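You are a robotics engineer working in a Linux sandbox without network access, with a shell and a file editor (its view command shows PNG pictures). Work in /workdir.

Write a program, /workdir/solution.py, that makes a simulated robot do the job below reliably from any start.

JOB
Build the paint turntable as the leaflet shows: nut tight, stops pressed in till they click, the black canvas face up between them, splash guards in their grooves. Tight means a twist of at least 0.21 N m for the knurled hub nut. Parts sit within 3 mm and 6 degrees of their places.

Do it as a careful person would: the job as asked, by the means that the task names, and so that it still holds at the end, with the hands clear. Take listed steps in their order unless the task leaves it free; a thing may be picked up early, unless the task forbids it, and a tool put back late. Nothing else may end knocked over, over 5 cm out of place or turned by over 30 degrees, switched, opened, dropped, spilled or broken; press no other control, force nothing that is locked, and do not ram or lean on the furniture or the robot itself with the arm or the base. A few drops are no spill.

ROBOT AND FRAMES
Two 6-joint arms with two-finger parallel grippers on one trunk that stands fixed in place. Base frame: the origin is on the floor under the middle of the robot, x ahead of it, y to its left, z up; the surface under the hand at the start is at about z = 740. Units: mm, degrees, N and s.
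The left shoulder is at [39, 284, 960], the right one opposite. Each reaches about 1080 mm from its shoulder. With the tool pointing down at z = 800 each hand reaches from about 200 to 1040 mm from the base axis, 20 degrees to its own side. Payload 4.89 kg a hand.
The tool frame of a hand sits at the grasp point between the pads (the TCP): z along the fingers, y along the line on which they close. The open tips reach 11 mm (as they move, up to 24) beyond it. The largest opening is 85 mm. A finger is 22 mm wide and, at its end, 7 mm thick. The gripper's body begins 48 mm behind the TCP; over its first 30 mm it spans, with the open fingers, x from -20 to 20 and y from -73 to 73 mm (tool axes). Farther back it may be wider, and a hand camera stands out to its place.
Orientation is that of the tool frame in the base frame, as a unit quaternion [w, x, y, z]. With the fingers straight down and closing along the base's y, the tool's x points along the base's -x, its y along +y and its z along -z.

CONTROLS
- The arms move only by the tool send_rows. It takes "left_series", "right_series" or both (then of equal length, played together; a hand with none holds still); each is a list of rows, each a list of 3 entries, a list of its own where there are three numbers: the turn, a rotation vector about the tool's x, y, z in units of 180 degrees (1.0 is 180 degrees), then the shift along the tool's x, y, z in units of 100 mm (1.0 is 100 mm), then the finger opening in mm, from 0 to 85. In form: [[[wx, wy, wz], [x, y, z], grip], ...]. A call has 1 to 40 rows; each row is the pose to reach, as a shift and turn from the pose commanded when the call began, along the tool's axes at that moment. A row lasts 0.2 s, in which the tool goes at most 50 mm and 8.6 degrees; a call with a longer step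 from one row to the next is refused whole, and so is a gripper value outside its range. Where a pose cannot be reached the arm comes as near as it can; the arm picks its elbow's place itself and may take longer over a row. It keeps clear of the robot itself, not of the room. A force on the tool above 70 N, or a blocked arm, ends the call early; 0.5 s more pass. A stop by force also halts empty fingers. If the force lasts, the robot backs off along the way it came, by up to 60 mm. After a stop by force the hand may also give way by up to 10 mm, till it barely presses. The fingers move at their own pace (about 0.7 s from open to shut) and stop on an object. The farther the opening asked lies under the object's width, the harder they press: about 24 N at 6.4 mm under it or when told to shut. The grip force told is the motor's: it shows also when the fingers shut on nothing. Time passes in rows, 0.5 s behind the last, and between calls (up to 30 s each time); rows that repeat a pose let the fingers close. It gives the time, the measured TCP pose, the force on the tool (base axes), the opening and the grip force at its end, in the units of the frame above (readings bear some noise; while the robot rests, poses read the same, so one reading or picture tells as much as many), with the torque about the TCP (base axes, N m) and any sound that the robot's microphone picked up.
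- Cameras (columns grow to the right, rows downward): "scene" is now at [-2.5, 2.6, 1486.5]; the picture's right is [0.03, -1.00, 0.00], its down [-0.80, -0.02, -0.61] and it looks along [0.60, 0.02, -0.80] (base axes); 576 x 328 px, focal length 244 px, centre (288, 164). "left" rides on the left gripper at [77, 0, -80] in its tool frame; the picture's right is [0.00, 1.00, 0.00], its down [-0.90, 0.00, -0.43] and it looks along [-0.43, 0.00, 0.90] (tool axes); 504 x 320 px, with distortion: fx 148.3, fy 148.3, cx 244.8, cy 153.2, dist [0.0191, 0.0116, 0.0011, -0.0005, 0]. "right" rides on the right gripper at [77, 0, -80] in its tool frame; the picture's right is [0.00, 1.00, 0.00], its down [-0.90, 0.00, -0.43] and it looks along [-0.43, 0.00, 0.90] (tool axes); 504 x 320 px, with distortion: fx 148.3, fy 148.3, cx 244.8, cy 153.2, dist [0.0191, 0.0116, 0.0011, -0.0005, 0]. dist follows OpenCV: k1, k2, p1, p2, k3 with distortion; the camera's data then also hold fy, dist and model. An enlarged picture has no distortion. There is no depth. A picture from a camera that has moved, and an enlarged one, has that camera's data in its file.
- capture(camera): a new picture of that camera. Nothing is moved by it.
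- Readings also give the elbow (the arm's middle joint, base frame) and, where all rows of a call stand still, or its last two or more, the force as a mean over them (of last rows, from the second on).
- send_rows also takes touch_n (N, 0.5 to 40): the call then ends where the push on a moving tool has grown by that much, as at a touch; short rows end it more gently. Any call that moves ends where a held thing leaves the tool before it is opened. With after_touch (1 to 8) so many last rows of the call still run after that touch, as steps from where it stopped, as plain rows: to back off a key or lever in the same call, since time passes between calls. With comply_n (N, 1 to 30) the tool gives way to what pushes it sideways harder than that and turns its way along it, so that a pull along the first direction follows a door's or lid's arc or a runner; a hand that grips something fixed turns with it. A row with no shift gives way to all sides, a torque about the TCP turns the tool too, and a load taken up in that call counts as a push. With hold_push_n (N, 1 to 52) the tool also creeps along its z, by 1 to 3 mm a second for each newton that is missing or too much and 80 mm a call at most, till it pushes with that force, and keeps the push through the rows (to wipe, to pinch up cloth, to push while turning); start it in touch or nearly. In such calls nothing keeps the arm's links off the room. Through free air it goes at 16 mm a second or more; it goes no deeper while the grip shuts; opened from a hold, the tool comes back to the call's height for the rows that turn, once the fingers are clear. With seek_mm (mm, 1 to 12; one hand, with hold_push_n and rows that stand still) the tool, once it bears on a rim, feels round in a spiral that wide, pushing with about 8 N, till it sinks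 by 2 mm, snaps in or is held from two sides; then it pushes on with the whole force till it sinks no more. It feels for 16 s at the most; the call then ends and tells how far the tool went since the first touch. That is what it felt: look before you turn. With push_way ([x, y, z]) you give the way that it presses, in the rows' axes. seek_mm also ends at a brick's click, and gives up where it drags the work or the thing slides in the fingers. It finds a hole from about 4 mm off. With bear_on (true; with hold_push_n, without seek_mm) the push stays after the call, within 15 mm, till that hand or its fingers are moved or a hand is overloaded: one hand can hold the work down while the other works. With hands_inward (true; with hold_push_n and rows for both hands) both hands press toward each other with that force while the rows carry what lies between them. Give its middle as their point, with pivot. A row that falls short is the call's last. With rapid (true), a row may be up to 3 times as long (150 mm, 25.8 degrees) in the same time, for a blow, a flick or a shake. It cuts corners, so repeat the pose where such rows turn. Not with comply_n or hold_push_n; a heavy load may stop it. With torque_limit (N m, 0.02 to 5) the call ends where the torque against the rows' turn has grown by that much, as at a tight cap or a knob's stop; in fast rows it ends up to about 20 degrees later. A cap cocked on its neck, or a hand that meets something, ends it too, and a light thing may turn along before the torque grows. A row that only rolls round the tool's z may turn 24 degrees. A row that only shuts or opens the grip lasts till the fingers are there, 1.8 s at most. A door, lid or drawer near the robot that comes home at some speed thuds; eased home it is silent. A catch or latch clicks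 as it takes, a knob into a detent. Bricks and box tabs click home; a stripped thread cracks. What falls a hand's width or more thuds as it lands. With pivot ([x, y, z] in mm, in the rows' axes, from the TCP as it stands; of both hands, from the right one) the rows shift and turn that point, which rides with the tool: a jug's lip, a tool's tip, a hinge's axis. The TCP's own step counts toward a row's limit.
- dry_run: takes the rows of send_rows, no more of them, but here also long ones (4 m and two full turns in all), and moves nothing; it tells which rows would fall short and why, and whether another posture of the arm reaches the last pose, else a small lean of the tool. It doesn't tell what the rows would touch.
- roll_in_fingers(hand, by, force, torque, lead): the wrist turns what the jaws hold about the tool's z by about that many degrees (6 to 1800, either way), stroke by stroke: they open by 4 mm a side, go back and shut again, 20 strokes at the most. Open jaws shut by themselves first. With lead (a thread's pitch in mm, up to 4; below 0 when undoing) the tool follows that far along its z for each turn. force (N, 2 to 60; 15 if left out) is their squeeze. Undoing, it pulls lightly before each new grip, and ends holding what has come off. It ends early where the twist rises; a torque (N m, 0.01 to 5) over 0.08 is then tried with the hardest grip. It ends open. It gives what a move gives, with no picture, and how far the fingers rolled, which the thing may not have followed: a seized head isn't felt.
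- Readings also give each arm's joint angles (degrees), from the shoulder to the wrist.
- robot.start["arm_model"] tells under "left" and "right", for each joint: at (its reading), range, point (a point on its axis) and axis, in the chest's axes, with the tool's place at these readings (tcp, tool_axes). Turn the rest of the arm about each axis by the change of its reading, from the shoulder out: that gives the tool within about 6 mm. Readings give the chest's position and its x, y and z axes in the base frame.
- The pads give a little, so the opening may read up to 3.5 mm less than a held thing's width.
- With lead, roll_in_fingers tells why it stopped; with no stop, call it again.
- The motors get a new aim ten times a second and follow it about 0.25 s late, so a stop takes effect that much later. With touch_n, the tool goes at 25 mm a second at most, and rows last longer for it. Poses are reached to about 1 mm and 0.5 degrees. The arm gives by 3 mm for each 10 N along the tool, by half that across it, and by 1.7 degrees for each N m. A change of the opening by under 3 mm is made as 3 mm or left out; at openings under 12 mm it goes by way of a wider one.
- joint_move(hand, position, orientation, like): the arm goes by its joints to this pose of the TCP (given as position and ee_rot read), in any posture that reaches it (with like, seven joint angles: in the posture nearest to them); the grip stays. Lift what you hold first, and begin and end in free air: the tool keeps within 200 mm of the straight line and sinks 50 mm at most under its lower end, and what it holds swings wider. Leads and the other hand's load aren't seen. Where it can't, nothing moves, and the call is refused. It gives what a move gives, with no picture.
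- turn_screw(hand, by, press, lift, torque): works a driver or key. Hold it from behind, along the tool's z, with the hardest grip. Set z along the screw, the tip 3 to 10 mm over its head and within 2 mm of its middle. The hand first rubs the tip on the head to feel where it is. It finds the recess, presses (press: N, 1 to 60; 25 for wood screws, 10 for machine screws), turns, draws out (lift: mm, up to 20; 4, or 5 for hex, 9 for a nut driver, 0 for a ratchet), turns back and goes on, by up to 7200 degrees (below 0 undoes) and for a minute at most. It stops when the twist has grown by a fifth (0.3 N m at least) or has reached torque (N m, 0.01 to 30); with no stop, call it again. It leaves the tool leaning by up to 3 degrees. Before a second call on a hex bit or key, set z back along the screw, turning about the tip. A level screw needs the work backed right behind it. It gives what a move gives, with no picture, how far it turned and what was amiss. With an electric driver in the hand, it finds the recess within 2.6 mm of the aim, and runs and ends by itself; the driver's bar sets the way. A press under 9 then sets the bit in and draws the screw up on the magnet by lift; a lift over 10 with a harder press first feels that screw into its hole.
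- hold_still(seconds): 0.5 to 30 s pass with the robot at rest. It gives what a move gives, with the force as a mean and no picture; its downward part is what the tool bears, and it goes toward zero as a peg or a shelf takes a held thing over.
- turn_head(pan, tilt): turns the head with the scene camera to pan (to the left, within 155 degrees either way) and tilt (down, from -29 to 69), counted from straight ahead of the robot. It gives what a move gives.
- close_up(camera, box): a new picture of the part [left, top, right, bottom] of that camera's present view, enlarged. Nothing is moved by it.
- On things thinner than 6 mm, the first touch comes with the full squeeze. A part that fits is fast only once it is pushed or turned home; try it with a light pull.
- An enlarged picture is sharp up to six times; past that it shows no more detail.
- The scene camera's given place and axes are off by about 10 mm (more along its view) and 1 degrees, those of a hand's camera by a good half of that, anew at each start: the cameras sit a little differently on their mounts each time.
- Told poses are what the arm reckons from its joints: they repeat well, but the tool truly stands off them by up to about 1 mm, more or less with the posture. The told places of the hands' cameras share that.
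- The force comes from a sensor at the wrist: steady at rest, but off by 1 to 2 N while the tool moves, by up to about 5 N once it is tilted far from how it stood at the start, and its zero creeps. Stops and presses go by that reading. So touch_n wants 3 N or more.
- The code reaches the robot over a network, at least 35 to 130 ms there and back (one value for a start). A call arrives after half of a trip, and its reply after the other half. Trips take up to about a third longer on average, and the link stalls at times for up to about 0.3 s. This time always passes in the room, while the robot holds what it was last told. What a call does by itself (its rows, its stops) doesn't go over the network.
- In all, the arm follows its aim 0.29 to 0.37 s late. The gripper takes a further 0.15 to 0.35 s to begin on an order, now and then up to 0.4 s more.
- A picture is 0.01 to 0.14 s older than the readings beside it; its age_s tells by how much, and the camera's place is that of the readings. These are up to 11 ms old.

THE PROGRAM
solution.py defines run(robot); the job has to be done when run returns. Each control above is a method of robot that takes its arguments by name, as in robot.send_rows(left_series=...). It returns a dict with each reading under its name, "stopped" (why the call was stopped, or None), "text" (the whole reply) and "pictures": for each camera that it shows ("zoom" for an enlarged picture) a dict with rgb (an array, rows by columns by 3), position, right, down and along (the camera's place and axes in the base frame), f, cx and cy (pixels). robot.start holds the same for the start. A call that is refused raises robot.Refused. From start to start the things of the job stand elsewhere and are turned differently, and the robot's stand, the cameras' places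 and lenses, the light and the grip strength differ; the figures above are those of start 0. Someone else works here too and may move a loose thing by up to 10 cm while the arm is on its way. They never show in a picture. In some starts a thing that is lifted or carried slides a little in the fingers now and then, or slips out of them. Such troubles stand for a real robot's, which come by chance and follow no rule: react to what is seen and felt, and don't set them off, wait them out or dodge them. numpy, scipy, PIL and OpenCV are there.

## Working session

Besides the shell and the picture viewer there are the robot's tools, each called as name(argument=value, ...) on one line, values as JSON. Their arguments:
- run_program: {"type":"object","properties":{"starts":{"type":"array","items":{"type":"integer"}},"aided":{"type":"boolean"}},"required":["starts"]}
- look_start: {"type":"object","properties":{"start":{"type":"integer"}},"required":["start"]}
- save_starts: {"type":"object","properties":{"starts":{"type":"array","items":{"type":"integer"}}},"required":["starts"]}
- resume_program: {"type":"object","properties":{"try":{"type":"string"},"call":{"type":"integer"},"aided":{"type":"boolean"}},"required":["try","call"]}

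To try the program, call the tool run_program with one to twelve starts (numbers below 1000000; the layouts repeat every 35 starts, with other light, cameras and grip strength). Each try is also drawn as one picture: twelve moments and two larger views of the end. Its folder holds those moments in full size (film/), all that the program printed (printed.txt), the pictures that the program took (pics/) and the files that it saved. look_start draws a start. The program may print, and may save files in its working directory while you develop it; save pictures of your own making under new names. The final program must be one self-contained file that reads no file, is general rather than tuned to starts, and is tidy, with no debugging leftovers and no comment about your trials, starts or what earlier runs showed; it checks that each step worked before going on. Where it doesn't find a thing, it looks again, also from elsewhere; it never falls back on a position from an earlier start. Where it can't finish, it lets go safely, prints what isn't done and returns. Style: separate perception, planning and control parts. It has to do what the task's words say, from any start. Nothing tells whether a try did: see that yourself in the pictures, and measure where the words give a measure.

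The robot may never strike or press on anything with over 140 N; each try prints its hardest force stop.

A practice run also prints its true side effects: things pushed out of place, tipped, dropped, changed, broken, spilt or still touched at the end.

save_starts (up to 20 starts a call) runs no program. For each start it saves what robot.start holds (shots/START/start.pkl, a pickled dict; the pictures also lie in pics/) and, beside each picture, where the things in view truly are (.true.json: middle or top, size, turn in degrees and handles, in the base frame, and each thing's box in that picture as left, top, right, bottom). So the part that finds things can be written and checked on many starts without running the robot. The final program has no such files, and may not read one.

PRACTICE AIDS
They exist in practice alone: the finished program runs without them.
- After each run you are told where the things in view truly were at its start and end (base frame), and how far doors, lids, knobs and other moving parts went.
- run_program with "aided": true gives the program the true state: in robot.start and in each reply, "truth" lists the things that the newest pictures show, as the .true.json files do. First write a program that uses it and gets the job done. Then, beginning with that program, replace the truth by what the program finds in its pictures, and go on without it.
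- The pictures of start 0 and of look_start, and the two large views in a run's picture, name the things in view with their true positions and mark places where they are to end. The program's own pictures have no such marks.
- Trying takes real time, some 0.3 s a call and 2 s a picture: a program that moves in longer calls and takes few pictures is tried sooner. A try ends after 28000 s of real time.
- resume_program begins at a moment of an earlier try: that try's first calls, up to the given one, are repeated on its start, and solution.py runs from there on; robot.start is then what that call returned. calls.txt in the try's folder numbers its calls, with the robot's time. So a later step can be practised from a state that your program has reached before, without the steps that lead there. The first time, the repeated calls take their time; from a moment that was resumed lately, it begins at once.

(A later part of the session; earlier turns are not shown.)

```bash
cd /workdir; cat src/g_control.py
```

```text
# ======================================================================================
# Control: the hands
# ======================================================================================

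GIVE = 0.3  # how far an arm yields along its tool for each newton
LIGHT_TOUCH, RUBBING_PUSH, RUBS = 1.5, 4.0, (2.0, 3.0, 3.5)


class Slipped(Setback):
    """The held thing has left the fingers."""


class Link:
    """The robot's calls and its latest readings."""

    def __init__(self, robot):
        self.robot, self.readings = robot, dict(robot.start)

    def call(self, name, **arguments):
        try:
            reply = getattr(self.robot, name)(**arguments)
        except self.robot.Refused as refusal:
            raise Setback(f"{name} was refused: {refusal}") from refusal
        self.readings.update(reply)
        return reply

    def enlarge(self, camera, lens, place, points, margin):
        """A picture from a camera at a place, enlarged to show some points with a margin in mm round them."""
        q = place.inv()(points)
        depth, size = np.maximum(q[:, 2:], 30), vec(*lens["rgb"].shape[1::-1])
        pixels = vec(lens["cx"], lens["cy"]) + lens["f"] * q[:, :2] / depth
        pad = 1.25 * margin * lens["f"] / depth
        low, high = np.clip((pixels - pad).min(axis=0), 0, size), np.clip((pixels + pad).max(axis=0), 0, size)
        half = size / 2 * np.clip(((high - low) / size).max(), 1 / 6, 0.9)
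        middle = np.clip((low + high) / 2, half + 0.01, size - half - 0.01)
        return self.call("close_up", camera=camera, box=[*map(float, middle - half), *map(float, middle + half)])[
            "pictures"]["zoom"]


def paced(path, step, turn):
    """Poses along path(t) for t up to 1, eased in and out, at most step and turn apart."""
    fine = np.linspace(0, 1, 25)
    poses = [path(t) for t in fine]
    length = np.cumsum([0, *(1e-6 + (a.gap(b) / vec(step, turn)).max() for a, b in zip(poses, poses[1:]))])
    u = np.linspace(0, 1, 1 + math.ceil(1.5 * length[-1]))[1:]
    return [path(t) for t in np.interp((3 - 2 * u) * u * u * length[-1], length, fine)]


class Hand:
    """One arm with its gripper and camera. load is the thing it holds, hold that thing's pose in the tool frame."""

    def __init__(self, link, side):
        self.link, self.side, self.lens = link, side, link.readings["pictures"][side]
        self.grip, self.mount, self.brightness = 85.0, Pose(), None
        self.load = self.hold = self.empty_below = None

    def reading(self, name):
        return self.link.readings[f"{self.side}_{name}"]

    @property
    def pose(self):
        w, x, y, z = self.reading("ee_rot")
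        return Pose(self.reading("position"), Rotation.from_quat([x, y, z, w]).as_matrix())

    @property
    def joints(self):
        read = np.delete(self.reading("joint angles"), 2)
        solved = solve_joints(self.side, self.pose, near_roll=read[5])
        return solved if solved is not None and np.abs(solved - read).max() < 8 else read

    @property
    def width(self):
        return float(np.clip(self.reading("gripper_width"), 0, 85))

    def balls(self):
        """Balls in the tool frame that cover the gripper, as it is and as it is told to be, and its load."""
        if self.load:
            return hand_balls(round(self.width), self.load.shape, self.hold)
        return np.vstack([gripper_balls(opening) for opening in {round(self.width), round(self.grip)}])

    def rows(self, poses):
        here = self.pose.inv()
        return [[(rotvec_of(d.R) / 180).tolist(), (d.p / 100).tolist(), float(self.grip)]
                for d in (here @ pose for pose in poses)]

    def play(self, poses, **options):
        """Moves through the poses, a row each. Tells whether a touch that was asked for ended the move."""
        while poses:
            here = self.pose
            count = next((k for k, pose in enumerate(poses[:40]) if here.gap(pose)[1] > 165), 40)
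            if np.any(here.gap(poses[0]) > vec(49, 8.4)):
                poses, count = paced(lambda t: here.toward(poses[0], t), 20, 4) + poses[1:], 1
            reply = self.link.call("send_rows", **{f"{self.side}_series": self.rows(poses[:count])}, **options)
            stopped = reply["stopped"] or ""
            if self.load:
                self.load.pose = self.pose @ self.hold
            if self.load and ("left the tool" in stopped or self.width < self.empty_below):
                self.load = None
                raise Slipped(f"what the {self.side} hand held slipped out")
            if "as much as was asked" in stopped:
                return True
            if stopped and "left the tool" not in stopped:
                raise Setback(stopped)
            poses = poses[len(poses[:count]) - bool(stopped):]
        return False

    def legs(self, poses, step, turn):
        ends = [self.pose, *poses]
        return [p for a, b in zip(ends, poses) for p in paced(functools.partial(a.toward, b), step, turn)]

    def go(self, *poses, step=30.0, turn=6.0):
        """Moves in straight lines."""
        self.play(self.legs(poses, step, turn))

    def sweep(self, stations, step, turn):
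        """Moves by way of some joint angles."""
        poses = []
        for a, b in zip([self.joints, *stations], stations):
            poses += paced(lambda t: tool_pose(self.side, a + t * (b - a)), step, turn)
        self.play(poses)

    def settle(self, pose, within_mm=0.55, within_degrees=0.35):
        """Moves to a pose nearby and corrects what the arm fell short of it."""
        for _ in range(3):
            if np.all(self.pose.gap(pose) < vec(within_mm, within_degrees)):
                return
            self.go(pose)
        if np.any(self.pose.gap(pose) > vec(3, 2)):
            raise Setback(f"the {self.side} hand does not get to {pose.p.round()}")

    def feel(self, pose, force, step=4.0):
        """Moves toward a pose till something pushes back; gives the way that was left, 0 without a touch."""
        here = self.pose
        count = 1 + int(max(here.gap(pose) / vec(step, 4.0)))
        touched = self.play([here.toward(pose, (k + 1) / count) for k in range(count)], touch_n=force)
        return max(0.0, (pose.p - self.pose.p) @ unit(pose.p - here.p)) if touched else 0.0

    def thread_down(self, tool, heights, enough, force):
        """Sinks through some heights over a tool pose, going on from wherever a lead-in pushes the hand.

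        Tells whether it got down to the height that is enough.
        """
        floor, height = tool.p[2], math.inf
        for _ in range(10):
            touched = self.play([tool.at_height(floor + h) for h in heights if h < height - 0.5], touch_n=force)
            tool, last, height = self.pose, height, self.pose.p[2] - floor
            if not touched or height < enough or height > last - 0.6:
                break
        return height < enough

    def force_at_rest(self):
        self.link.call("hold_still", seconds=0.5)
        return np.array(self.reading("force"))

    def dip(self, depth, axes):
        """Dips the held thing into a snug seat, rubbing it about on the rim till it drops in; tells whether it did.

        Rubbing may also ease the push by turning the thing in the fingers, so it is then tried a little deeper.
        """
        def push_after(poses):
            self.play(poses)
            return self.force_at_rest() - free

        free = self.force_at_rest()
        push = push_after(self.legs([self.pose.raised(-depth)], 2.0, 4.0))
        if push[2] < LIGHT_TOUCH:
            return True
        figure = [axes @ vec(0.7 * math.sin(t), math.sin(4 * t), 0) for t in np.linspace(0, 2 * math.pi, 33)]
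        for reach in RUBS:
            eased = self.pose.raised(GIVE * max(0.0, push[2] - RUBBING_PUSH))
            push = push_after([*(eased.shifted(reach * way) for way in figure), self.pose])
            if push[2] < LIGHT_TOUCH:
                deeper = self.pose.shifted(GIVE * flat(push)).raised(-depth)
                return push_after(self.legs([deeper], 2.0, 4.0))[2] < 1.6 * LIGHT_TOUCH
        return False

    def jaws(self, opening):
        self.grip = opening
        self.play([self.pose])

    def seize(self, thing, grasp):
        """Shuts the fingers on a thing; tells whether they hold it."""
        self.jaws(grasp.shut)
        short = (thing.pose @ grasp.tool).inv()(self.pose.p) * vec(1, 0, 1)
        if abs(self.width - grasp.width) < (grasp.width - grasp.shut) / 2 and self.reading("grasp_force") > 5:
            self.load, self.hold = thing, grasp.lifted.inv().shifted(-short)
            self.empty_below, thing.parent = (grasp.width + grasp.shut) / 2, None
        return bool(self.load)

    def let_go(self, opening):
        self.load = None
        self.jaws(opening)

    def screw(self, travel, pitch, twist):
        """Turns what lies between the fingers down its thread; tells whether the twist was reached near its end."""
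        turned, expected = 0.0, 360 * travel / pitch
        for _ in range(12):
            reply = self.link.call("roll_in_fingers", hand=self.side, by=float(np.clip(expected + 240 - turned, 360, 1800)),
                                   force=15, torque=twist, lead=pitch)
            self.grip, turned = self.width, turned + reply["fingers rolled"]
            if "torque asked" in (reply["stopped"] or "") and turned > expected - 480:
                return True
            if turned > expected + 1080:
                break
        return False

    def blockers(self):
        return [s.placed(self.pose) for s in gripper_blockers(self.width)]

    def look(self, points, margin):
        picture = self.link.enlarge(self.side, self.lens, self.pose @ HAND_CAMERA @ self.mount, points, margin)
        return View(picture, self.mount, self.blockers(), self.brightness)


class Rig:
    """Both hands, moving among the things on the bench."""

    def __init__(self, robot):
        self.link, self.bench = Link(robot), Bench()
        self.hands = {side: Hand(self.link, side) for side in OTHER}

    def other(self, hand):
        return self.hands[OTHER[hand.side]]

    def space(self, hand, without=(), other_at=None):
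        """The room of a hand, with the other one where it is or, if given, at another pose."""
        other = self.other(hand)
        q = other.joints if other_at is None else solve_joints(other.side, other_at)
        return Space(hand.side, self.bench.obstacles([hand.load, *without]), arm_balls(other.side, q, round(other.width)))

    def space_alone(self, hand, without=()):
        return self.space(hand, without, PARKED[OTHER[hand.side]])

    def travel(self, hand, goal):
        if np.all(hand.pose.gap(goal) < vec(2, 1)):
            return
        upside = hand.hold.R[:, 2] if hand.load else None
        stations = self.space(hand).route(hand.joints, goal, hand.balls(), upside)
        hand.sweep(stations, *((28, 4) if hand.load and hand.load.shape is CANVAS else (44, 7.8)))
        hand.settle(goal, 2.5, 1.2)

    def park(self, hand):
        self.travel(hand, PARKED[hand.side])

    def give_room(self, hand):
        """Parks the other hand."""
        self.park(self.other(hand))

    def move_to_see(self, hand, tools, points, without=()):
        """Moves to the best of some tool poses for a view of the points, of those to which there is a free path."""
        carried = [s.placed(hand.hold) for s in hand.load.shape.solids] if hand.load else []
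        space = self.space(hand)
        space.solid_list = self.bench.solids([hand.load, *without]) + self.other(hand).blockers()
        for _ in range(6):
            tool = space.viewpoint(tools, points, hand.balls(), hand.width if hand.load else hand.grip, carried)
            try:
                return self.travel(hand, tool)
            except NoWay:
                tools = [other for other in tools if np.any(other.gap(tool) > vec(60, 35))]
        raise NoWay(f"no free path to a viewpoint for the {hand.side} hand")

    def play_both(self, poses):
        """Moves both hands together through their poses."""
        reply = self.link.call("send_rows", **{f"{side}_series": self.hands[side].rows(poses[side]) for side in poses})
        if reply["stopped"]:
            raise Setback(reply["stopped"])
        return reply

    def press_both(self, tools, push):
        """From above, lowers both hands past their tool poses till each pushes so hard; counts the clicks heard."""
        def move(depths):
            return self.play_both({side: [tool.raised(-d) for d in depths] for side, tool in tools.items()})

        move([-15, -8, -4, -4, -4])
        zero = {side: hand.reading("force")[2] for side, hand in self.hands.items()}
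        clicks = move([*np.arange(-3, 6.1, 1.0), 6, 6])["text"].count("snap")
        for _ in range(3):
            lacking = {side: push - hand.reading("force")[2] + zero[side] for side, hand in self.hands.items()}
            if max(lacking.values()) < 3:
                break
            deeper = {side: [hand.pose.raised(-GIVE * lacking[side] * t) for t in (0.3, 0.6, 1, 1, 1)]
                      for side, hand in self.hands.items()}
            clicks += self.play_both(deeper)["text"].count("snap")
        move([-4, -10, -20, -35, -35])
        return clicks
```

```bash
cd /workdir; cat src/h_look.py
```

```text
# ======================================================================================
# Perception with the moving cameras
# ======================================================================================

# how many there are of each part, and how high over the table each stands in its holder
STOCK = {GUARD: (4, 6), CANVAS: (1, 40), ORANGE_BAR: (1, 0), GREEN_BAR: (1, 0), HUB: (1, 0), STOP: (4, 14),
         WASHER: (2, 18), BEARING: (1, 0), NUT: (1, 0)}
FOUND, CONFIRMED = 0.6, 0.48
SPINDLE_TIP, STUD_TIP = ring(5, SPINDLE_TOP)[::4, :3], ring(5, STUD_TOP)[::4, :3]
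LUG_MARKS = np.vstack([STUD_TIP, ring(24, 30.5)[::7, :3]])
NOTCH_MARKS = outline(rectangle(22, 12), BAR_HEIGHT, 11.0)[:, :3]


class Missing(Exception):
    """Something that the job needs cannot be found or done."""


def best(fits):
    return max(fits, key=lambda fit: fit.merit, default=None)


class Lookout:
    """Finds the things, and keeps what the bench knows of them true."""

    def __init__(self, rig):
        self.rig, self.bench, self.link = rig, rig.bench, rig.link

    def look(self, hand, points, margin):
        view = hand.look(points, margin)
        view.blockers += self.rig.other(hand).blockers()
        return view

    def overview(self):
        """Finds the base, and the leaflet that faces it, roughly with the head's camera."""
        rough = vec(FREE, FREE, 15, 1.5, 1.5, FREE)
        for pan, tilt in ((-8, 48), (-28, 48), (12, 48), (-8, 36), (-8, 60)):
            self.link.call("turn_head", pan=pan, tilt=tilt)
            lens = self.link.call("capture", camera="scene")["pictures"]["scene"]
            camera = View(lens).camera
            middle = camera.p + camera.R[:, 2] * (TABLE_Z - camera.p[2]) / camera.R[2, 2]
            view = View(self.link.enlarge("scene", lens, camera, middle[None] + 60 * EZ, 270))
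            base = best(search(view, BASE, upright(*middle), 420, 45, 3, rough))
            if base and base.merit > FOUND and base.shown > 0.7:
                self.bench.base = Thing(BASE, base.pose.levelled().at_height(TABLE_Z))
                leaflet = best(search(view, LEAFLET, upright(*base.pose.p).shifted(-260 * EY), 200, 15, 4, rough,
                                      self.bench.solids()))
                if leaflet and leaflet.merit > 0.8 and leaflet.shown > 0.7:
                    self.bench.leaflet = Thing(LEAFLET, leaflet.pose.levelled().at_height(TABLE_Z))
                    return
        raise Missing("the base or the leaflet is not to be seen")

    def calibrate(self, hand):
        """Learns how the hand's camera sits on its mount, from views of the bare base from afar and from near."""
        base = self.bench.base
        self.rig.give_room(hand)
        hand.grip = 85.0
        for _ in range(4):
            try:
                far = [self.view_base(hand, yaw, aside) for yaw, aside in ((0, 95), (-90, -95))]
                hand.mount, pose, agreement = mount_error(far, base.pose)
                base.pose = pose.levelled().at_height(TABLE_Z)
                near = [self.view_spindle(hand, yaw) for yaw in (-110, -20, 70)]
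                mount, pose, agreement = mount_error(far + near, base.pose)
                if agreement > 0.7:
                    hand.mount, base.pose = mount, pose.levelled().at_height(TABLE_Z)
                    return
            except Setback as setback:
                print(f"calibrating again: {setback}")
            hand.mount = Pose()
        raise Missing(f"the {hand.side} camera's views of the base do not agree")

    def view_base(self, hand, yaw, aside):
        base = self.bench.base
        for margin, reach in ((15, 45), (110, 140), (15, 45), (110, 140), (15, 45)):
            corners = base.pose(np.array([(*c, POST_TOP + 1) for c in rectangle(125, 125)]))
            if margin < 50:
                self.rig.move_to_see(hand, poses_facing(base.pose.p + aside * heading(yaw + 90), 350, yaw)[:12], corners)
            view = self.look(hand, corners, margin)
            fit = best(f for dz in range(-28, 29, 8) for f in search(view, BASE, base.pose.raised(dz), reach,
                                                                     reach / 5, 1, UNSURE))
            if fit and fit.merit > FOUND:
                base.pose = fit.pose.levelled().at_height(TABLE_Z)
                if margin < 50:
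                    hand.brightness = view.brightness
                    return fit.match
        raise Setback("the base is not where it was seen")

    def view_spindle(self, hand, yaw):
        base = self.bench.base
        self.rig.travel(hand, tool_down(base.pose.p + 10 * heading(yaw) + 125 * EZ, yaw))
        view = self.look(hand, base.pose(SPINDLE_TIP), 12)
        fit = refine(view, BASE, base.pose, vec(5, 5, 0.5, 0.01, 0.01, 0.01))
        if fit.support < 0.7:
            raise Setback("the spindle is not where it was seen")
        return fit.match

    def measure_leaflet(self, hand):
        leaflet = self.bench.leaflet
        board = leaflet.pose(LEAFLET.edges[::6, :3])
        for distance, turn in ((470, 0), (520, 20), (520, -20)):
            tools = poses_facing(board.mean(axis=0), distance, leaflet.pose.yaw - 90 + turn, 48)
            self.rig.move_to_see(hand, tools[:12], board + 5 * leaflet.pose.R[:, 1])
            fit = best(search(self.look(hand, board, 35), LEAFLET, leaflet.pose, 60, 6, 3, vec(FREE, FREE, 2, 0.7, 0.7, FREE),
                              self.bench.base.solids()))
            if fit and fit.merit > FOUND:
                leaflet.pose = fit.pose.levelled().at_height(TABLE_Z)
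                return
        raise Missing("the leaflet is not where the head's camera saw it")

    def view_table(self, hand, point, yaw, half_size=(150, 200), without=()):
        """A view of the table round a point, if the hand can get to one."""
        try:
            self.rig.move_to_see(hand, poses_facing(point, 350, yaw), point[None] + 130 * EZ, without)
        except NoWay:
            return
        yield self.look(hand, point + np.array([(*c, 40) for c in rectangle(*half_size)]), 0), point

    def bench_views(self, hand):
        """Views of the table, one after the other: before and behind the base first, then all round it."""
        spots = [(-295, -100), (300, -40), (-160, 80), (-295, -250), (0, 150), (300, 130), (300, -200), (0, -100)]
        for yaw, (x, y) in itertools.product((0, -60), spots):
            yield from self.view_table(hand, self.bench.base.pose.p + vec(x, y, 0), yaw)

    def sightings(self, view, shape, near, floor, reach, but=None):
        """Fits that could be a thing of this shape which is not yet known, or is the one thing left out."""
        others = self.bench.solids([but])
        fits = search(view, shape, upright(*near[:2], floor), reach, count=3 + STOCK[shape][0], others=others)
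        return [fit for fit in fits if fit.merit > FOUND and self.in_sight(fit, shape, but) > 0.55]

    def in_sight(self, fit, shape, but=None):
        return fit.match.view.shows(fit.pose(shape.spots), self.bench.solids([but])).mean()

    def is_vacant(self, shape, pose, but=None):
        known = [s for t in (self.bench.base, self.bench.leaflet, *self.bench.things) if t is not but for s in t.solids()]
        inner = np.vstack([shape.spots, shape.core]) - 0.8 * EZ
        return Solids(known).distances(pose(inner)).min() > -0.5

    def take_stock(self, hand):
        """Finds all parts of the kit, looking from more and more places till none is missing."""
        def missing():
            return [shape for shape, (count, _) in STOCK.items() if len(self.bench.all(shape)) < count]

        def views():
            for number, view in enumerate(self.bench_views(hand)):
                yield view
                for shape in missing() if number % 4 == 2 else ():
                    for fellow in self.bench.all(shape)[:1]:
                        yield from self.view_table(hand, fellow.pose.at_height(TABLE_Z).p, -8 * number)

        seen = []
        for number, (view, point) in enumerate(views()):
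            seen += [(fit, shape) for shape in missing()
                     for fit in self.sightings(view, shape, point, TABLE_Z + STOCK[shape][1], 340)]
            if number >= 2:
                for fit, shape in sorted(seen, key=lambda s: -s[0].merit * self.in_sight(*s)):
                    pose = fit.pose.levelled().at_height(TABLE_Z + STOCK[shape][1])
                    if shape in missing() and self.is_vacant(shape, pose) and self.in_sight(fit, shape) > 0.4:
                        self.bench.things.append(Thing(shape, pose))
                if not missing():
                    self.bench.add_holders()
                    return
        raise Missing("not found: " + ", ".join(shape.name for shape in missing()))

    def look_at(self, hand, points, margin):
        """A view of those of the points that the hand itself does not hide."""
        plain = unhidden((hand.pose @ HAND_CAMERA).p, points, hand.blockers())
        return self.look(hand, points[plain] if plain.sum() > 3 else points, margin)

    def sight(self, hand, thing, marks=None, reach=10.0, turn=8.0):
        """The pose of a thing near where it is believed to be, from where the hand is; None if it is not there."""
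        shape, others = thing.shape, self.bench.solids([thing])
        view = self.look_at(hand, thing.pose(shape.outline if marks is None else marks), reach)
        spread = np.r_[RESTING[:5], turn]
        fit = refine(view, shape, thing.pose, spread, others)
        if fit.merit < 0.7:
            fit = best([fit, *search(view, shape, thing.pose, reach, turn, 2, spread, others)])
        if fit.merit > CONFIRMED or fit.support > (0.62 if marks is not None or thing.pose.tilt > ASKEW else 1):
            return (fit.pose if thing.pose.tilt > ASKEW else fit.pose.levelled()).at_height(thing.pose.p[2])
        return None

    def update(self, hand, thing, marks=None, reach=10.0, turn=8.0):
        """Corrects the place of a thing and of what it bears; tells whether it was seen."""
        pose = self.sight(hand, thing, marks, reach, turn)
        if pose:
            self.bench.move(thing, pose)
        return bool(pose)

    def sights_from_above(self, hand, thing, distance, reach=10.0, turn=8.0):
        """The poses in which a thing is seen from one side after the other."""
        points = thing.pose(thing.shape.outline)
        for yaw in (0, -70, 70):
            tools = poses_facing(points.mean(axis=0), distance, yaw * MIRROR[hand.side][1])
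            try:
                self.rig.move_to_see(hand, tools, thing.pose(thing.shape.spots) + EZ, [thing])
            except NoWay:
                continue
            yield from filter(None, [self.sight(hand, thing, None, reach, turn)])

    def update_cross(self, hand):
        """Finds how the cross stands, which turns freely on the spindle."""
        (hub,), (orange,), (green,), (canvas,) = map(self.bench.all, (HUB, ORANGE_BAR, GREEN_BAR, CANVAS))
        guide = canvas if canvas.parent else green
        for _ in range(2):
            for pose in self.sights_from_above(hand, guide, 235, 10, 30):
                self.bench.move(hub, pose @ guide.pose.inv() @ hub.pose)
                if guide is green and self.update(hand, orange):
                    self.bench.move(green, pose)
                return
            self.find_base(hand)
        raise Missing("the cross is not to be seen")

    def confirm(self, hand, thing):
        """Tells whether a thing is seen to lie where it was set down, and notes how."""
        looks = itertools.chain([self.sight(hand, thing)], self.sights_from_above(hand, thing, 150 + thing.shape.radius))
        for pose in filter(None, looks):
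            if np.all(pose.gap(thing.pose) < vec(3.0, 6.0)):
                self.bench.move(thing, pose)
                return True
        return False

    def find_base(self, hand):
        """Looks for the base from above, after it was not where it had been."""
        base = self.bench.base
        for yaw in (0, -90, 60):
            corners = base.pose(np.array([(*c, POST_TOP + 1) for c in rectangle(125, 125)]))
            self.rig.move_to_see(hand, poses_facing(base.pose.p, 365, yaw), corners)
            others = self.bench.solids([base, *(t for t in self.bench.things if t.rides_on(base))])
            fit = best(search(self.look(hand, corners, 100), BASE, base.pose, 140, 45, 3, RESTING, others))
            if fit and fit.support > CONFIRMED:
                self.bench.move(base, fit.pose.levelled().at_height(TABLE_Z))
                return
        raise Missing("the base is gone")

    def grounded(self, thing, fit):
        """The pose of a fit, moved along the line of sight onto the table or the plate if it nearly lies there."""
        pose, way = fit.pose, fit.pose(thing.shape.middle) - fit.match.view.camera.p
        rim = pose(thing.shape.edges[:, :3])
        on_plate = np.abs(self.bench.base.pose.inv()(rim)[:, :2]).max(axis=1) < 134
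        gap = (rim[:, 2] - TABLE_Z - PLATE_TOP * on_plate).min()
        if pose.tilt < ASKEW:
            pose, gap = pose.levelled(), pose.p[2] - TABLE_Z - PLATE_TOP * on_plate.any()
        return pose.shifted(gap * way / max(-way[2], 80)) if abs(gap) < 4 + np.linalg.norm(way) / 50 else pose

    def resting_poses(self, view, thing, near, reach):
        """Where a view shows a part that was moved or fell, the likeliest first; lying flat is likelier than not."""
        def is_possible(pose):
            return (self.is_vacant(shape, pose, thing) and self.bench.gap_under(thing, pose) < 8
                    and pose(shape.edges[:, :3])[:, 2].min() > TABLE_Z - 3)

        shape, others = thing.shape, self.bench.solids([thing])
        for fellow in (t for t in self.bench.all(shape) if t is not thing and shape is not GUARD):
            if view.shows(fellow.pose(shape.spots), self.bench.solids([thing, fellow])).any():
                view.disregard(fellow.pose(shape.edges[:, :3]))
        found = [(fit.merit + 0.06, fit.pose.levelled().at_height(TABLE_Z + floor))
                 for floor in {0, PLATE_TOP, STOCK[shape][1]}
                 for fit in self.sightings(view, shape, near, TABLE_Z + floor, reach, thing)]
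        found = [(merit, pose) for merit, pose in found if is_possible(pose)]
        if shape not in (GUARD, CANVAS) and all(merit < 0.9 for merit, _ in found):
            found += [(fit.merit, self.grounded(thing, fit)) for floor in (0, PLATE_TOP, 60)
                      for fit in fallen_fits(view, shape, vec(*near[:2], TABLE_Z + floor), reach, others)
                      if fit.merit > FOUND and fit.shown > 0.4]
        return [pose for _, pose in sorted(found, key=lambda f: -f[0]) if is_possible(pose)]

    def near_views(self, hand, thing):
        """Views of a part from near, each from well aside of the one before, for as long as there are any."""
        middle, rim = thing.pose(thing.shape.middle), thing.pose(thing.shape.outline)
        tools = poses_facing(middle, 160 + thing.shape.radius, 0, 12)
        while True:
            try:
                self.rig.move_to_see(hand, tools, rim + EZ, [thing])
            except NoWay:
                return
            view = self.look_at(hand, rim, 20)
            yield view
            tools = [t for t in tools if unit(middle - t(HAND_CAMERA.p)) @ unit(middle - view.camera.p) < 0.87]

    def examine(self, hand, thing):
        """Looks from two sides at where a part seems to lie; tells whether it does, and notes how."""
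        shape, others = thing.shape, self.bench.solids([thing])
        views = list(itertools.islice(self.near_views(hand, thing), 2))
        poses = next(filter(None, (self.resting_poses(v, thing, thing.pose(shape.middle), 35) for v in views)), [])
        if len(views) == 2 and shape not in (GUARD, CANVAS):
            fit = best(refine(views[0], shape, pose, FALLEN, others, 5.0, pose.R, views[1]) for pose in poses[:8])
            if fit and fit.merit > CONFIRMED:
                poses = [self.bench.settled(thing, fit.pose)]
        if poses and self.is_vacant(shape, poses[0], thing):
            thing.pose = poses[0]
            return True
        return False

    def find_again(self, hand, thing):
        """Looks for a part round its last place, then all over the bench."""
        last = thing.pose.p.copy()
        thing.parent, hand.grip = None, 85.0

        def views():
            for yaw in (0, -90, 90):
                yield from self.view_table(hand, vec(*last[:2], TABLE_Z), yaw, (140, 150), [thing])
            yield from self.bench_views(hand)

        for view, point in views():
            tried = []
            for pose in self.resting_poses(view, thing, point, 280):
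                if len(tried) < 2 and all(pose.gap(other)[0] > 40 for other in tried):
                    thing.pose = pose
                    if self.examine(hand, thing):
                        return
                    tried.append(pose)
        raise Missing(f"the {thing.shape.name} is gone or lies so that it cannot be taken")

    def measure_load(self, hand):
        """Measures how the held thing sits in the fingers."""
        thing = hand.load
        pose = {CANVAS: self.held_canvas, GUARD: self.held_guard}.get(thing.shape, self.held_part)(hand)
        if not pose:
            raise Setback(f"the {thing.shape.name} does not sit in the fingers as it should")
        thing.pose, hand.hold = pose, hand.pose.inv() @ pose

    def held_part(self, hand):
        """One view tells a part's depth poorly, so that is taken from the grasp unless it is seen to have slid."""
        thing, tool = hand.load, hand.pose
        view = self.look_at(hand, thing.pose(thing.shape.outline), 8)
        spin = 3.0 if thing.shape is HUB else 0.5
        firm, loose = vec(4, 2, 0.05, 0.2, 0.3 + thing.shape.radius / 60, spin), vec(4, 1, 3, 2, 5, spin)
        fit = refine(view, thing.shape, thing.pose, firm, (), 2.0, tool.R)
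        freed = refine(view, thing.shape, fit.pose, loose, (), 2.5, tool.R)
        if fit.support < max(0.8, freed.support - 0.04) or fit.pose.gap(thing.pose)[0] > 2.0:
            slid = slid_fit(view, thing, tool, loose, (0, 6, -6, 14, -14), 2.5)
            fit = slid if slid.support > fit.support + 0.04 else fit
        return fit.pose if fit.support > CONFIRMED else None

    def held_canvas(self, hand):
        """The camera of the hand that holds the canvas sees it edge on, so the other one looks from above."""
        return next(self.sights_from_above(self.rig.other(hand), hand.load, 235, 25, 30), None)

    def held_guard(self, hand):
        """The other hand's camera sees the guard's face, and how that stands to the posts in the same picture."""
        guard, base, watcher = hand.load, self.bench.base, self.rig.other(hand)
        rim, in_plane = guard.pose(GUARD.edges[::5, :3]), vec(8, 0.05, 8, 0.05, 10, 0.05)
        self.rig.move_to_see(watcher, poses_before_face(rim.mean(axis=0), guard.pose.R[:, 1], watcher.pose), rim, [guard])
        view, others = self.look(watcher, rim, 32), self.bench.solids([guard])
        self.rig.park(watcher)
        posts = refine(view, BASE, base.pose, vec(2, 2, 2, 0.2, 0.2, 0.2), self.bench.solids([base]))
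        if posts.support > CONFIRMED:
            view.camera = base.pose @ posts.pose.inv() @ view.camera
        fit = refine(view, GUARD, guard.pose, in_plane, others, 4.0, hand.pose.R)
        if fit.support < 0.75:
            fit = best([fit, slid_fit(view, guard, hand.pose, in_plane, range(-16, 17, 4), 5.0, others)])
        return fit.pose if fit.support > CONFIRMED else None
```

```bash
cd /workdir; cat src/i_carry.py
```

```text
# ======================================================================================
# Control: taking things and setting them on their seats
# ======================================================================================

# offsets tried when a thing does not go in: along its x and y, and about its z
NUDGES = [vec(0, 0, 0), vec(0, 0, 1), vec(0, 0, -1), vec(0, 1, 0), vec(0, -1, 0), vec(1, 0, 0), vec(-1, 0, 0),
          vec(0, 0, 0)]
CRAMPED = 4.5


class Lost(Setback):
    """A thing is not where it was believed to be."""


class Cramped(Missing):
    """No hand can get at a thing, or with it to its seat."""


class Carrier:
    """Moves single things, checking each stage."""

    def __init__(self, rig, lookout):
        self.rig, self.lookout, self.bench = rig, lookout, rig.bench

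    def spaces(self, thing):
        return [self.rig.space_alone(hand, [thing]) for hand in self.rig.hands.values()]

    def plans(self, thing, seat):
        """Where the thing goes next on the way to its seat, and the ways to get it there, the best first."""
        spaces, usual = self.spaces(thing), GRASPS[thing.shape]
        for goal in next_seats(self.bench, thing, seat):
            plans = grasp_plans(spaces, thing, goal, usual) if thing.pose.tilt < ASKEW else []
            plans = plans or grasp_plans(spaces, thing, goal, usual + AWKWARD_GRASPS.get(thing.shape, []))
            if plans:
                return goal, plans
        return seat, []

    def hardship(self, thing, seat):
        return min((plan.cost for plan in self.plans(thing, seat)[1]), default=math.inf)

    def mount(self, thing, seat):
        """Gets a thing onto its seat, beginning anew after a setback."""
        missed = []
        for _ in range(10):
            hand, goal, plan = self.reach_for(thing, seat, missed)
            try:
                self.carry(hand, thing, plan, goal)
            except Lost as setback:
                missed.append(thing.pose @ plan.grasp.tool)
                print(f"{thing.shape.name}: {setback}")
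            except Slipped as setback:
                print(f"{thing.shape.name}: {setback}")
            if goal is seat and self.is_seated(hand, thing, seat):
                thing.parent = seat.parent
                return
            self.lookout.find_again(hand, thing)
        raise Missing(f"the {thing.shape.name} cannot be mounted")

    def carry(self, hand, thing, plan, seat):
        """Takes a thing to its seat, or back if it does not go in."""
        turns = turns_at(0, 0, range(0, 360, thing.shape.period or 15))
        origin = Seat(Thing(thing.shape, thing.pose), turns, LIFT_FREE.get(thing.shape, 0.0) + 6, slack=6.0)
        self.take(hand, thing, plan.grasp)
        try:
            self.set_down(hand, plan.grasp, seat, plan.place)
        except Setback:
            if hand.load:
                self.set_down(hand, plan.grasp, origin, origin.parent.pose)
            raise

    def is_seated(self, hand, thing, seat):
        """Looks whether a thing that left the hand at or over its seat lies on it."""
        last, thing.pose = thing.pose, seat.nearest(thing.pose)
        if np.linalg.norm(flat(last.p - thing.pose.p)) < 12 and self.lookout.confirm(self.witness(hand, thing), thing):
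            return True
        thing.pose = last
        return False

    def witness(self, hand, thing):
        """The hand whose camera can see a thing that this hand has hold of."""
        return self.rig.other(hand) if thing.shape is CANVAS else hand

    def reach_for(self, thing, seat, missed):
        """Brings a hand before the thing, by the best plan that has a free path and has not missed it before."""
        def misses(plan):
            return sum(np.all(tool.gap(thing.pose @ plan.grasp.tool) < vec(4, 10)) for tool in missed)

        goal, plans = self.plans(thing, seat)
        for _ in range(3):
            if plans and (plans[0].cost < CRAMPED or thing.shape not in BARS) or not self.drag(thing):
                break
            goal, plans = self.plans(thing, seat)
        for plan in sorted(plans, key=lambda plan: plan.cost + 2 * misses(plan)):
            hand = self.rig.hands[plan.side]
            try:
                self.rig.give_room(hand)
                hand.grip = plan.grasp.wide
                self.rig.travel(hand, thing.pose @ plan.grasp.tool.shifted(plan.grasp.back))
                return hand, goal, plan
            except NoWay:
                continue
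        raise Cramped(f"no hand can get at the {thing.shape.name}")

    def drag(self, thing):
        """Draws a thing along, with shut fingertips on its top, to where there is more room; tells if there is a way."""
        for side, tool, way in drag_plans(self.spaces(thing), thing)[:30]:
            hand, in_thing = self.rig.hands[side], thing.pose.inv() @ tool
            try:
                self.rig.give_room(hand)
                hand.grip = 0.0
                self.rig.travel(hand, tool.raised(35))
            except NoWay:
                continue
            if self.lookout.update(hand, thing):
                tool = thing.pose @ in_thing
                hand.go(tool.raised(35))
                if hand.feel(tool.raised(-4), 3.0, 2.0):
                    pressed = hand.pose.raised(-1.8)
                    hand.go(pressed, pressed.shifted(way), step=8)
                    thing.pose = thing.pose.shifted(way)
                hand.go(hand.pose.raised(35), step=12)
            if not self.lookout.update(hand, thing, reach=30, turn=30):
                self.lookout.find_again(hand, thing)
            return True
        return False

    def take(self, hand, thing, grasp):
        """From before a thing: looks at it, takes hold of it and lifts it free."""
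        if self.witness(hand, thing) is hand and not self.lookout.update(hand, thing, reach=12):
            raise Lost("it is not where it was seen")
        tool, space = thing.pose @ grasp.tool, self.rig.space(hand, [thing])
        before, path = tool.shifted(thing.pose.R @ grasp.back), way_out(space, thing, grasp)
        if not path or space.line_cost([tool, before], gripper_balls(grasp.wide), -2.0) == math.inf:
            raise Setback("there is no room for the fingers")
        hand.settle(before, 1.5, 1.0)
        if grasp.is_pinch:
            hand.settle(tool.raised(8))
            short = hand.feel(tool.raised(-5), 4.0, 1.0)
            if short < 6.5:
                hand.go(hand.pose.raised(-3) if short else tool, step=2)
                hand.seize(thing, grasp)
        elif hand.feel(tool, 5.0) < 2.0:
            hand.settle(tool, 1.0, 0.6)
            hand.seize(thing, grasp)
        if not hand.load:
            hand.jaws(grasp.wide)
            hand.go(before, step=12)
            raise Lost("the fingers did not get round it")
        hand.go(*path, step=8 if thing.shape is CANVAS else 14)

    def reachable(self, hand, seat, place):
        """The seat's place as planned or, if the thing sits so in the fingers that this is out of reach, another."""
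        space, shape = self.rig.space_alone(hand), hand.load.shape

        def cost(pose):
            tool = pose @ hand.hold.inv()
            way = [tool.raised(drop_height(shape, pose, tool, hand.width)), tool.raised(seat.entry + 12)]
            return space.line_cost(way, gripper_balls(round(hand.width)), -3.0)

        place = seat.nearest(place)
        return place if cost(place) < math.inf else next(iter(cheapest(seat.places(), cost)), place)

    def aim(self, hand, seat, place):
        """Brings the held thing just over its seat, as both are seen now; gives the seat's place."""
        def over_seat(clearance):
            return self.reachable(hand, seat, place).raised(seat.entry + clearance) @ hand.hold.inv()

        self.rig.give_room(hand)
        for _ in range(3):
            if seat.marks is None:
                break
            marks = seat.parent.pose(seat.marks)
            self.rig.move_to_see(hand, poses_around(over_seat(22)), marks + 0.5 * EZ)
            if self.lookout.update(hand, seat.parent, seat.marks, turn=seat.turn):
                break
            self.lookout.find_base(hand)
        else:
            raise Setback(f"the {seat.parent.shape.name} is not to be seen")
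        for _ in range(2):
            self.rig.travel(hand, over_seat(12 if seat.marks is None else 6))
            self.lookout.measure_load(hand)
            if hand.pose.gap(over_seat(6))[1] < 4:
                break
            hand.go(hand.pose.raised(15), step=12)
        return self.reachable(hand, seat, place)

    def set_down(self, hand, grasp, seat, place):
        """Lowers the held thing onto its seat, lets go and draws back."""
        thing = hand.load
        for nudge in NUDGES:
            place = self.aim(hand, seat, place)
            aimed = place @ upright(*nudge[:2], 0, nudge[2] * min(1.5, 50 / thing.shape.radius))
            if self.lower(hand, aimed, seat):
                hand.let_go(grasp.release)
                thing.pose = place
                hand.go(hand.pose.shifted(place.R @ grasp.back), step=14)
                return
            hand.go(aimed.raised(seat.entry + 18) @ hand.hold.inv(), step=12)
        raise Setback(f"the {thing.shape.name} does not go onto its seat")

    def lower(self, hand, place, seat):
        """Lowers the held thing, slowly where it enters its seat and where it lands; tells whether it got there."""
        tool, start = place @ hand.hold.inv(), seat.entry + 1.5
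        drop = drop_height(hand.load.shape, place, tool, hand.width)
        hand.settle(tool.raised(max(seat.entry, drop) + 3))
        if seat.is_snug:
            if not hand.dip(7.0, place.R):
                return False
            tool, start = hand.pose.at_height(tool.p[2]), hand.pose.p[2] - tool.p[2] - 3
        heights, end = [max(start, drop)], drop or -2.5
        while heights[-1] > end:
            heights.append(max(end, heights[-1] - (4.5 if 8 < heights[-1] < seat.entry - 7 else 1.5)))
        return hand.thread_down(tool, heights, drop + seat.slack, 7.0 if seat.is_snug else 3.5)
```

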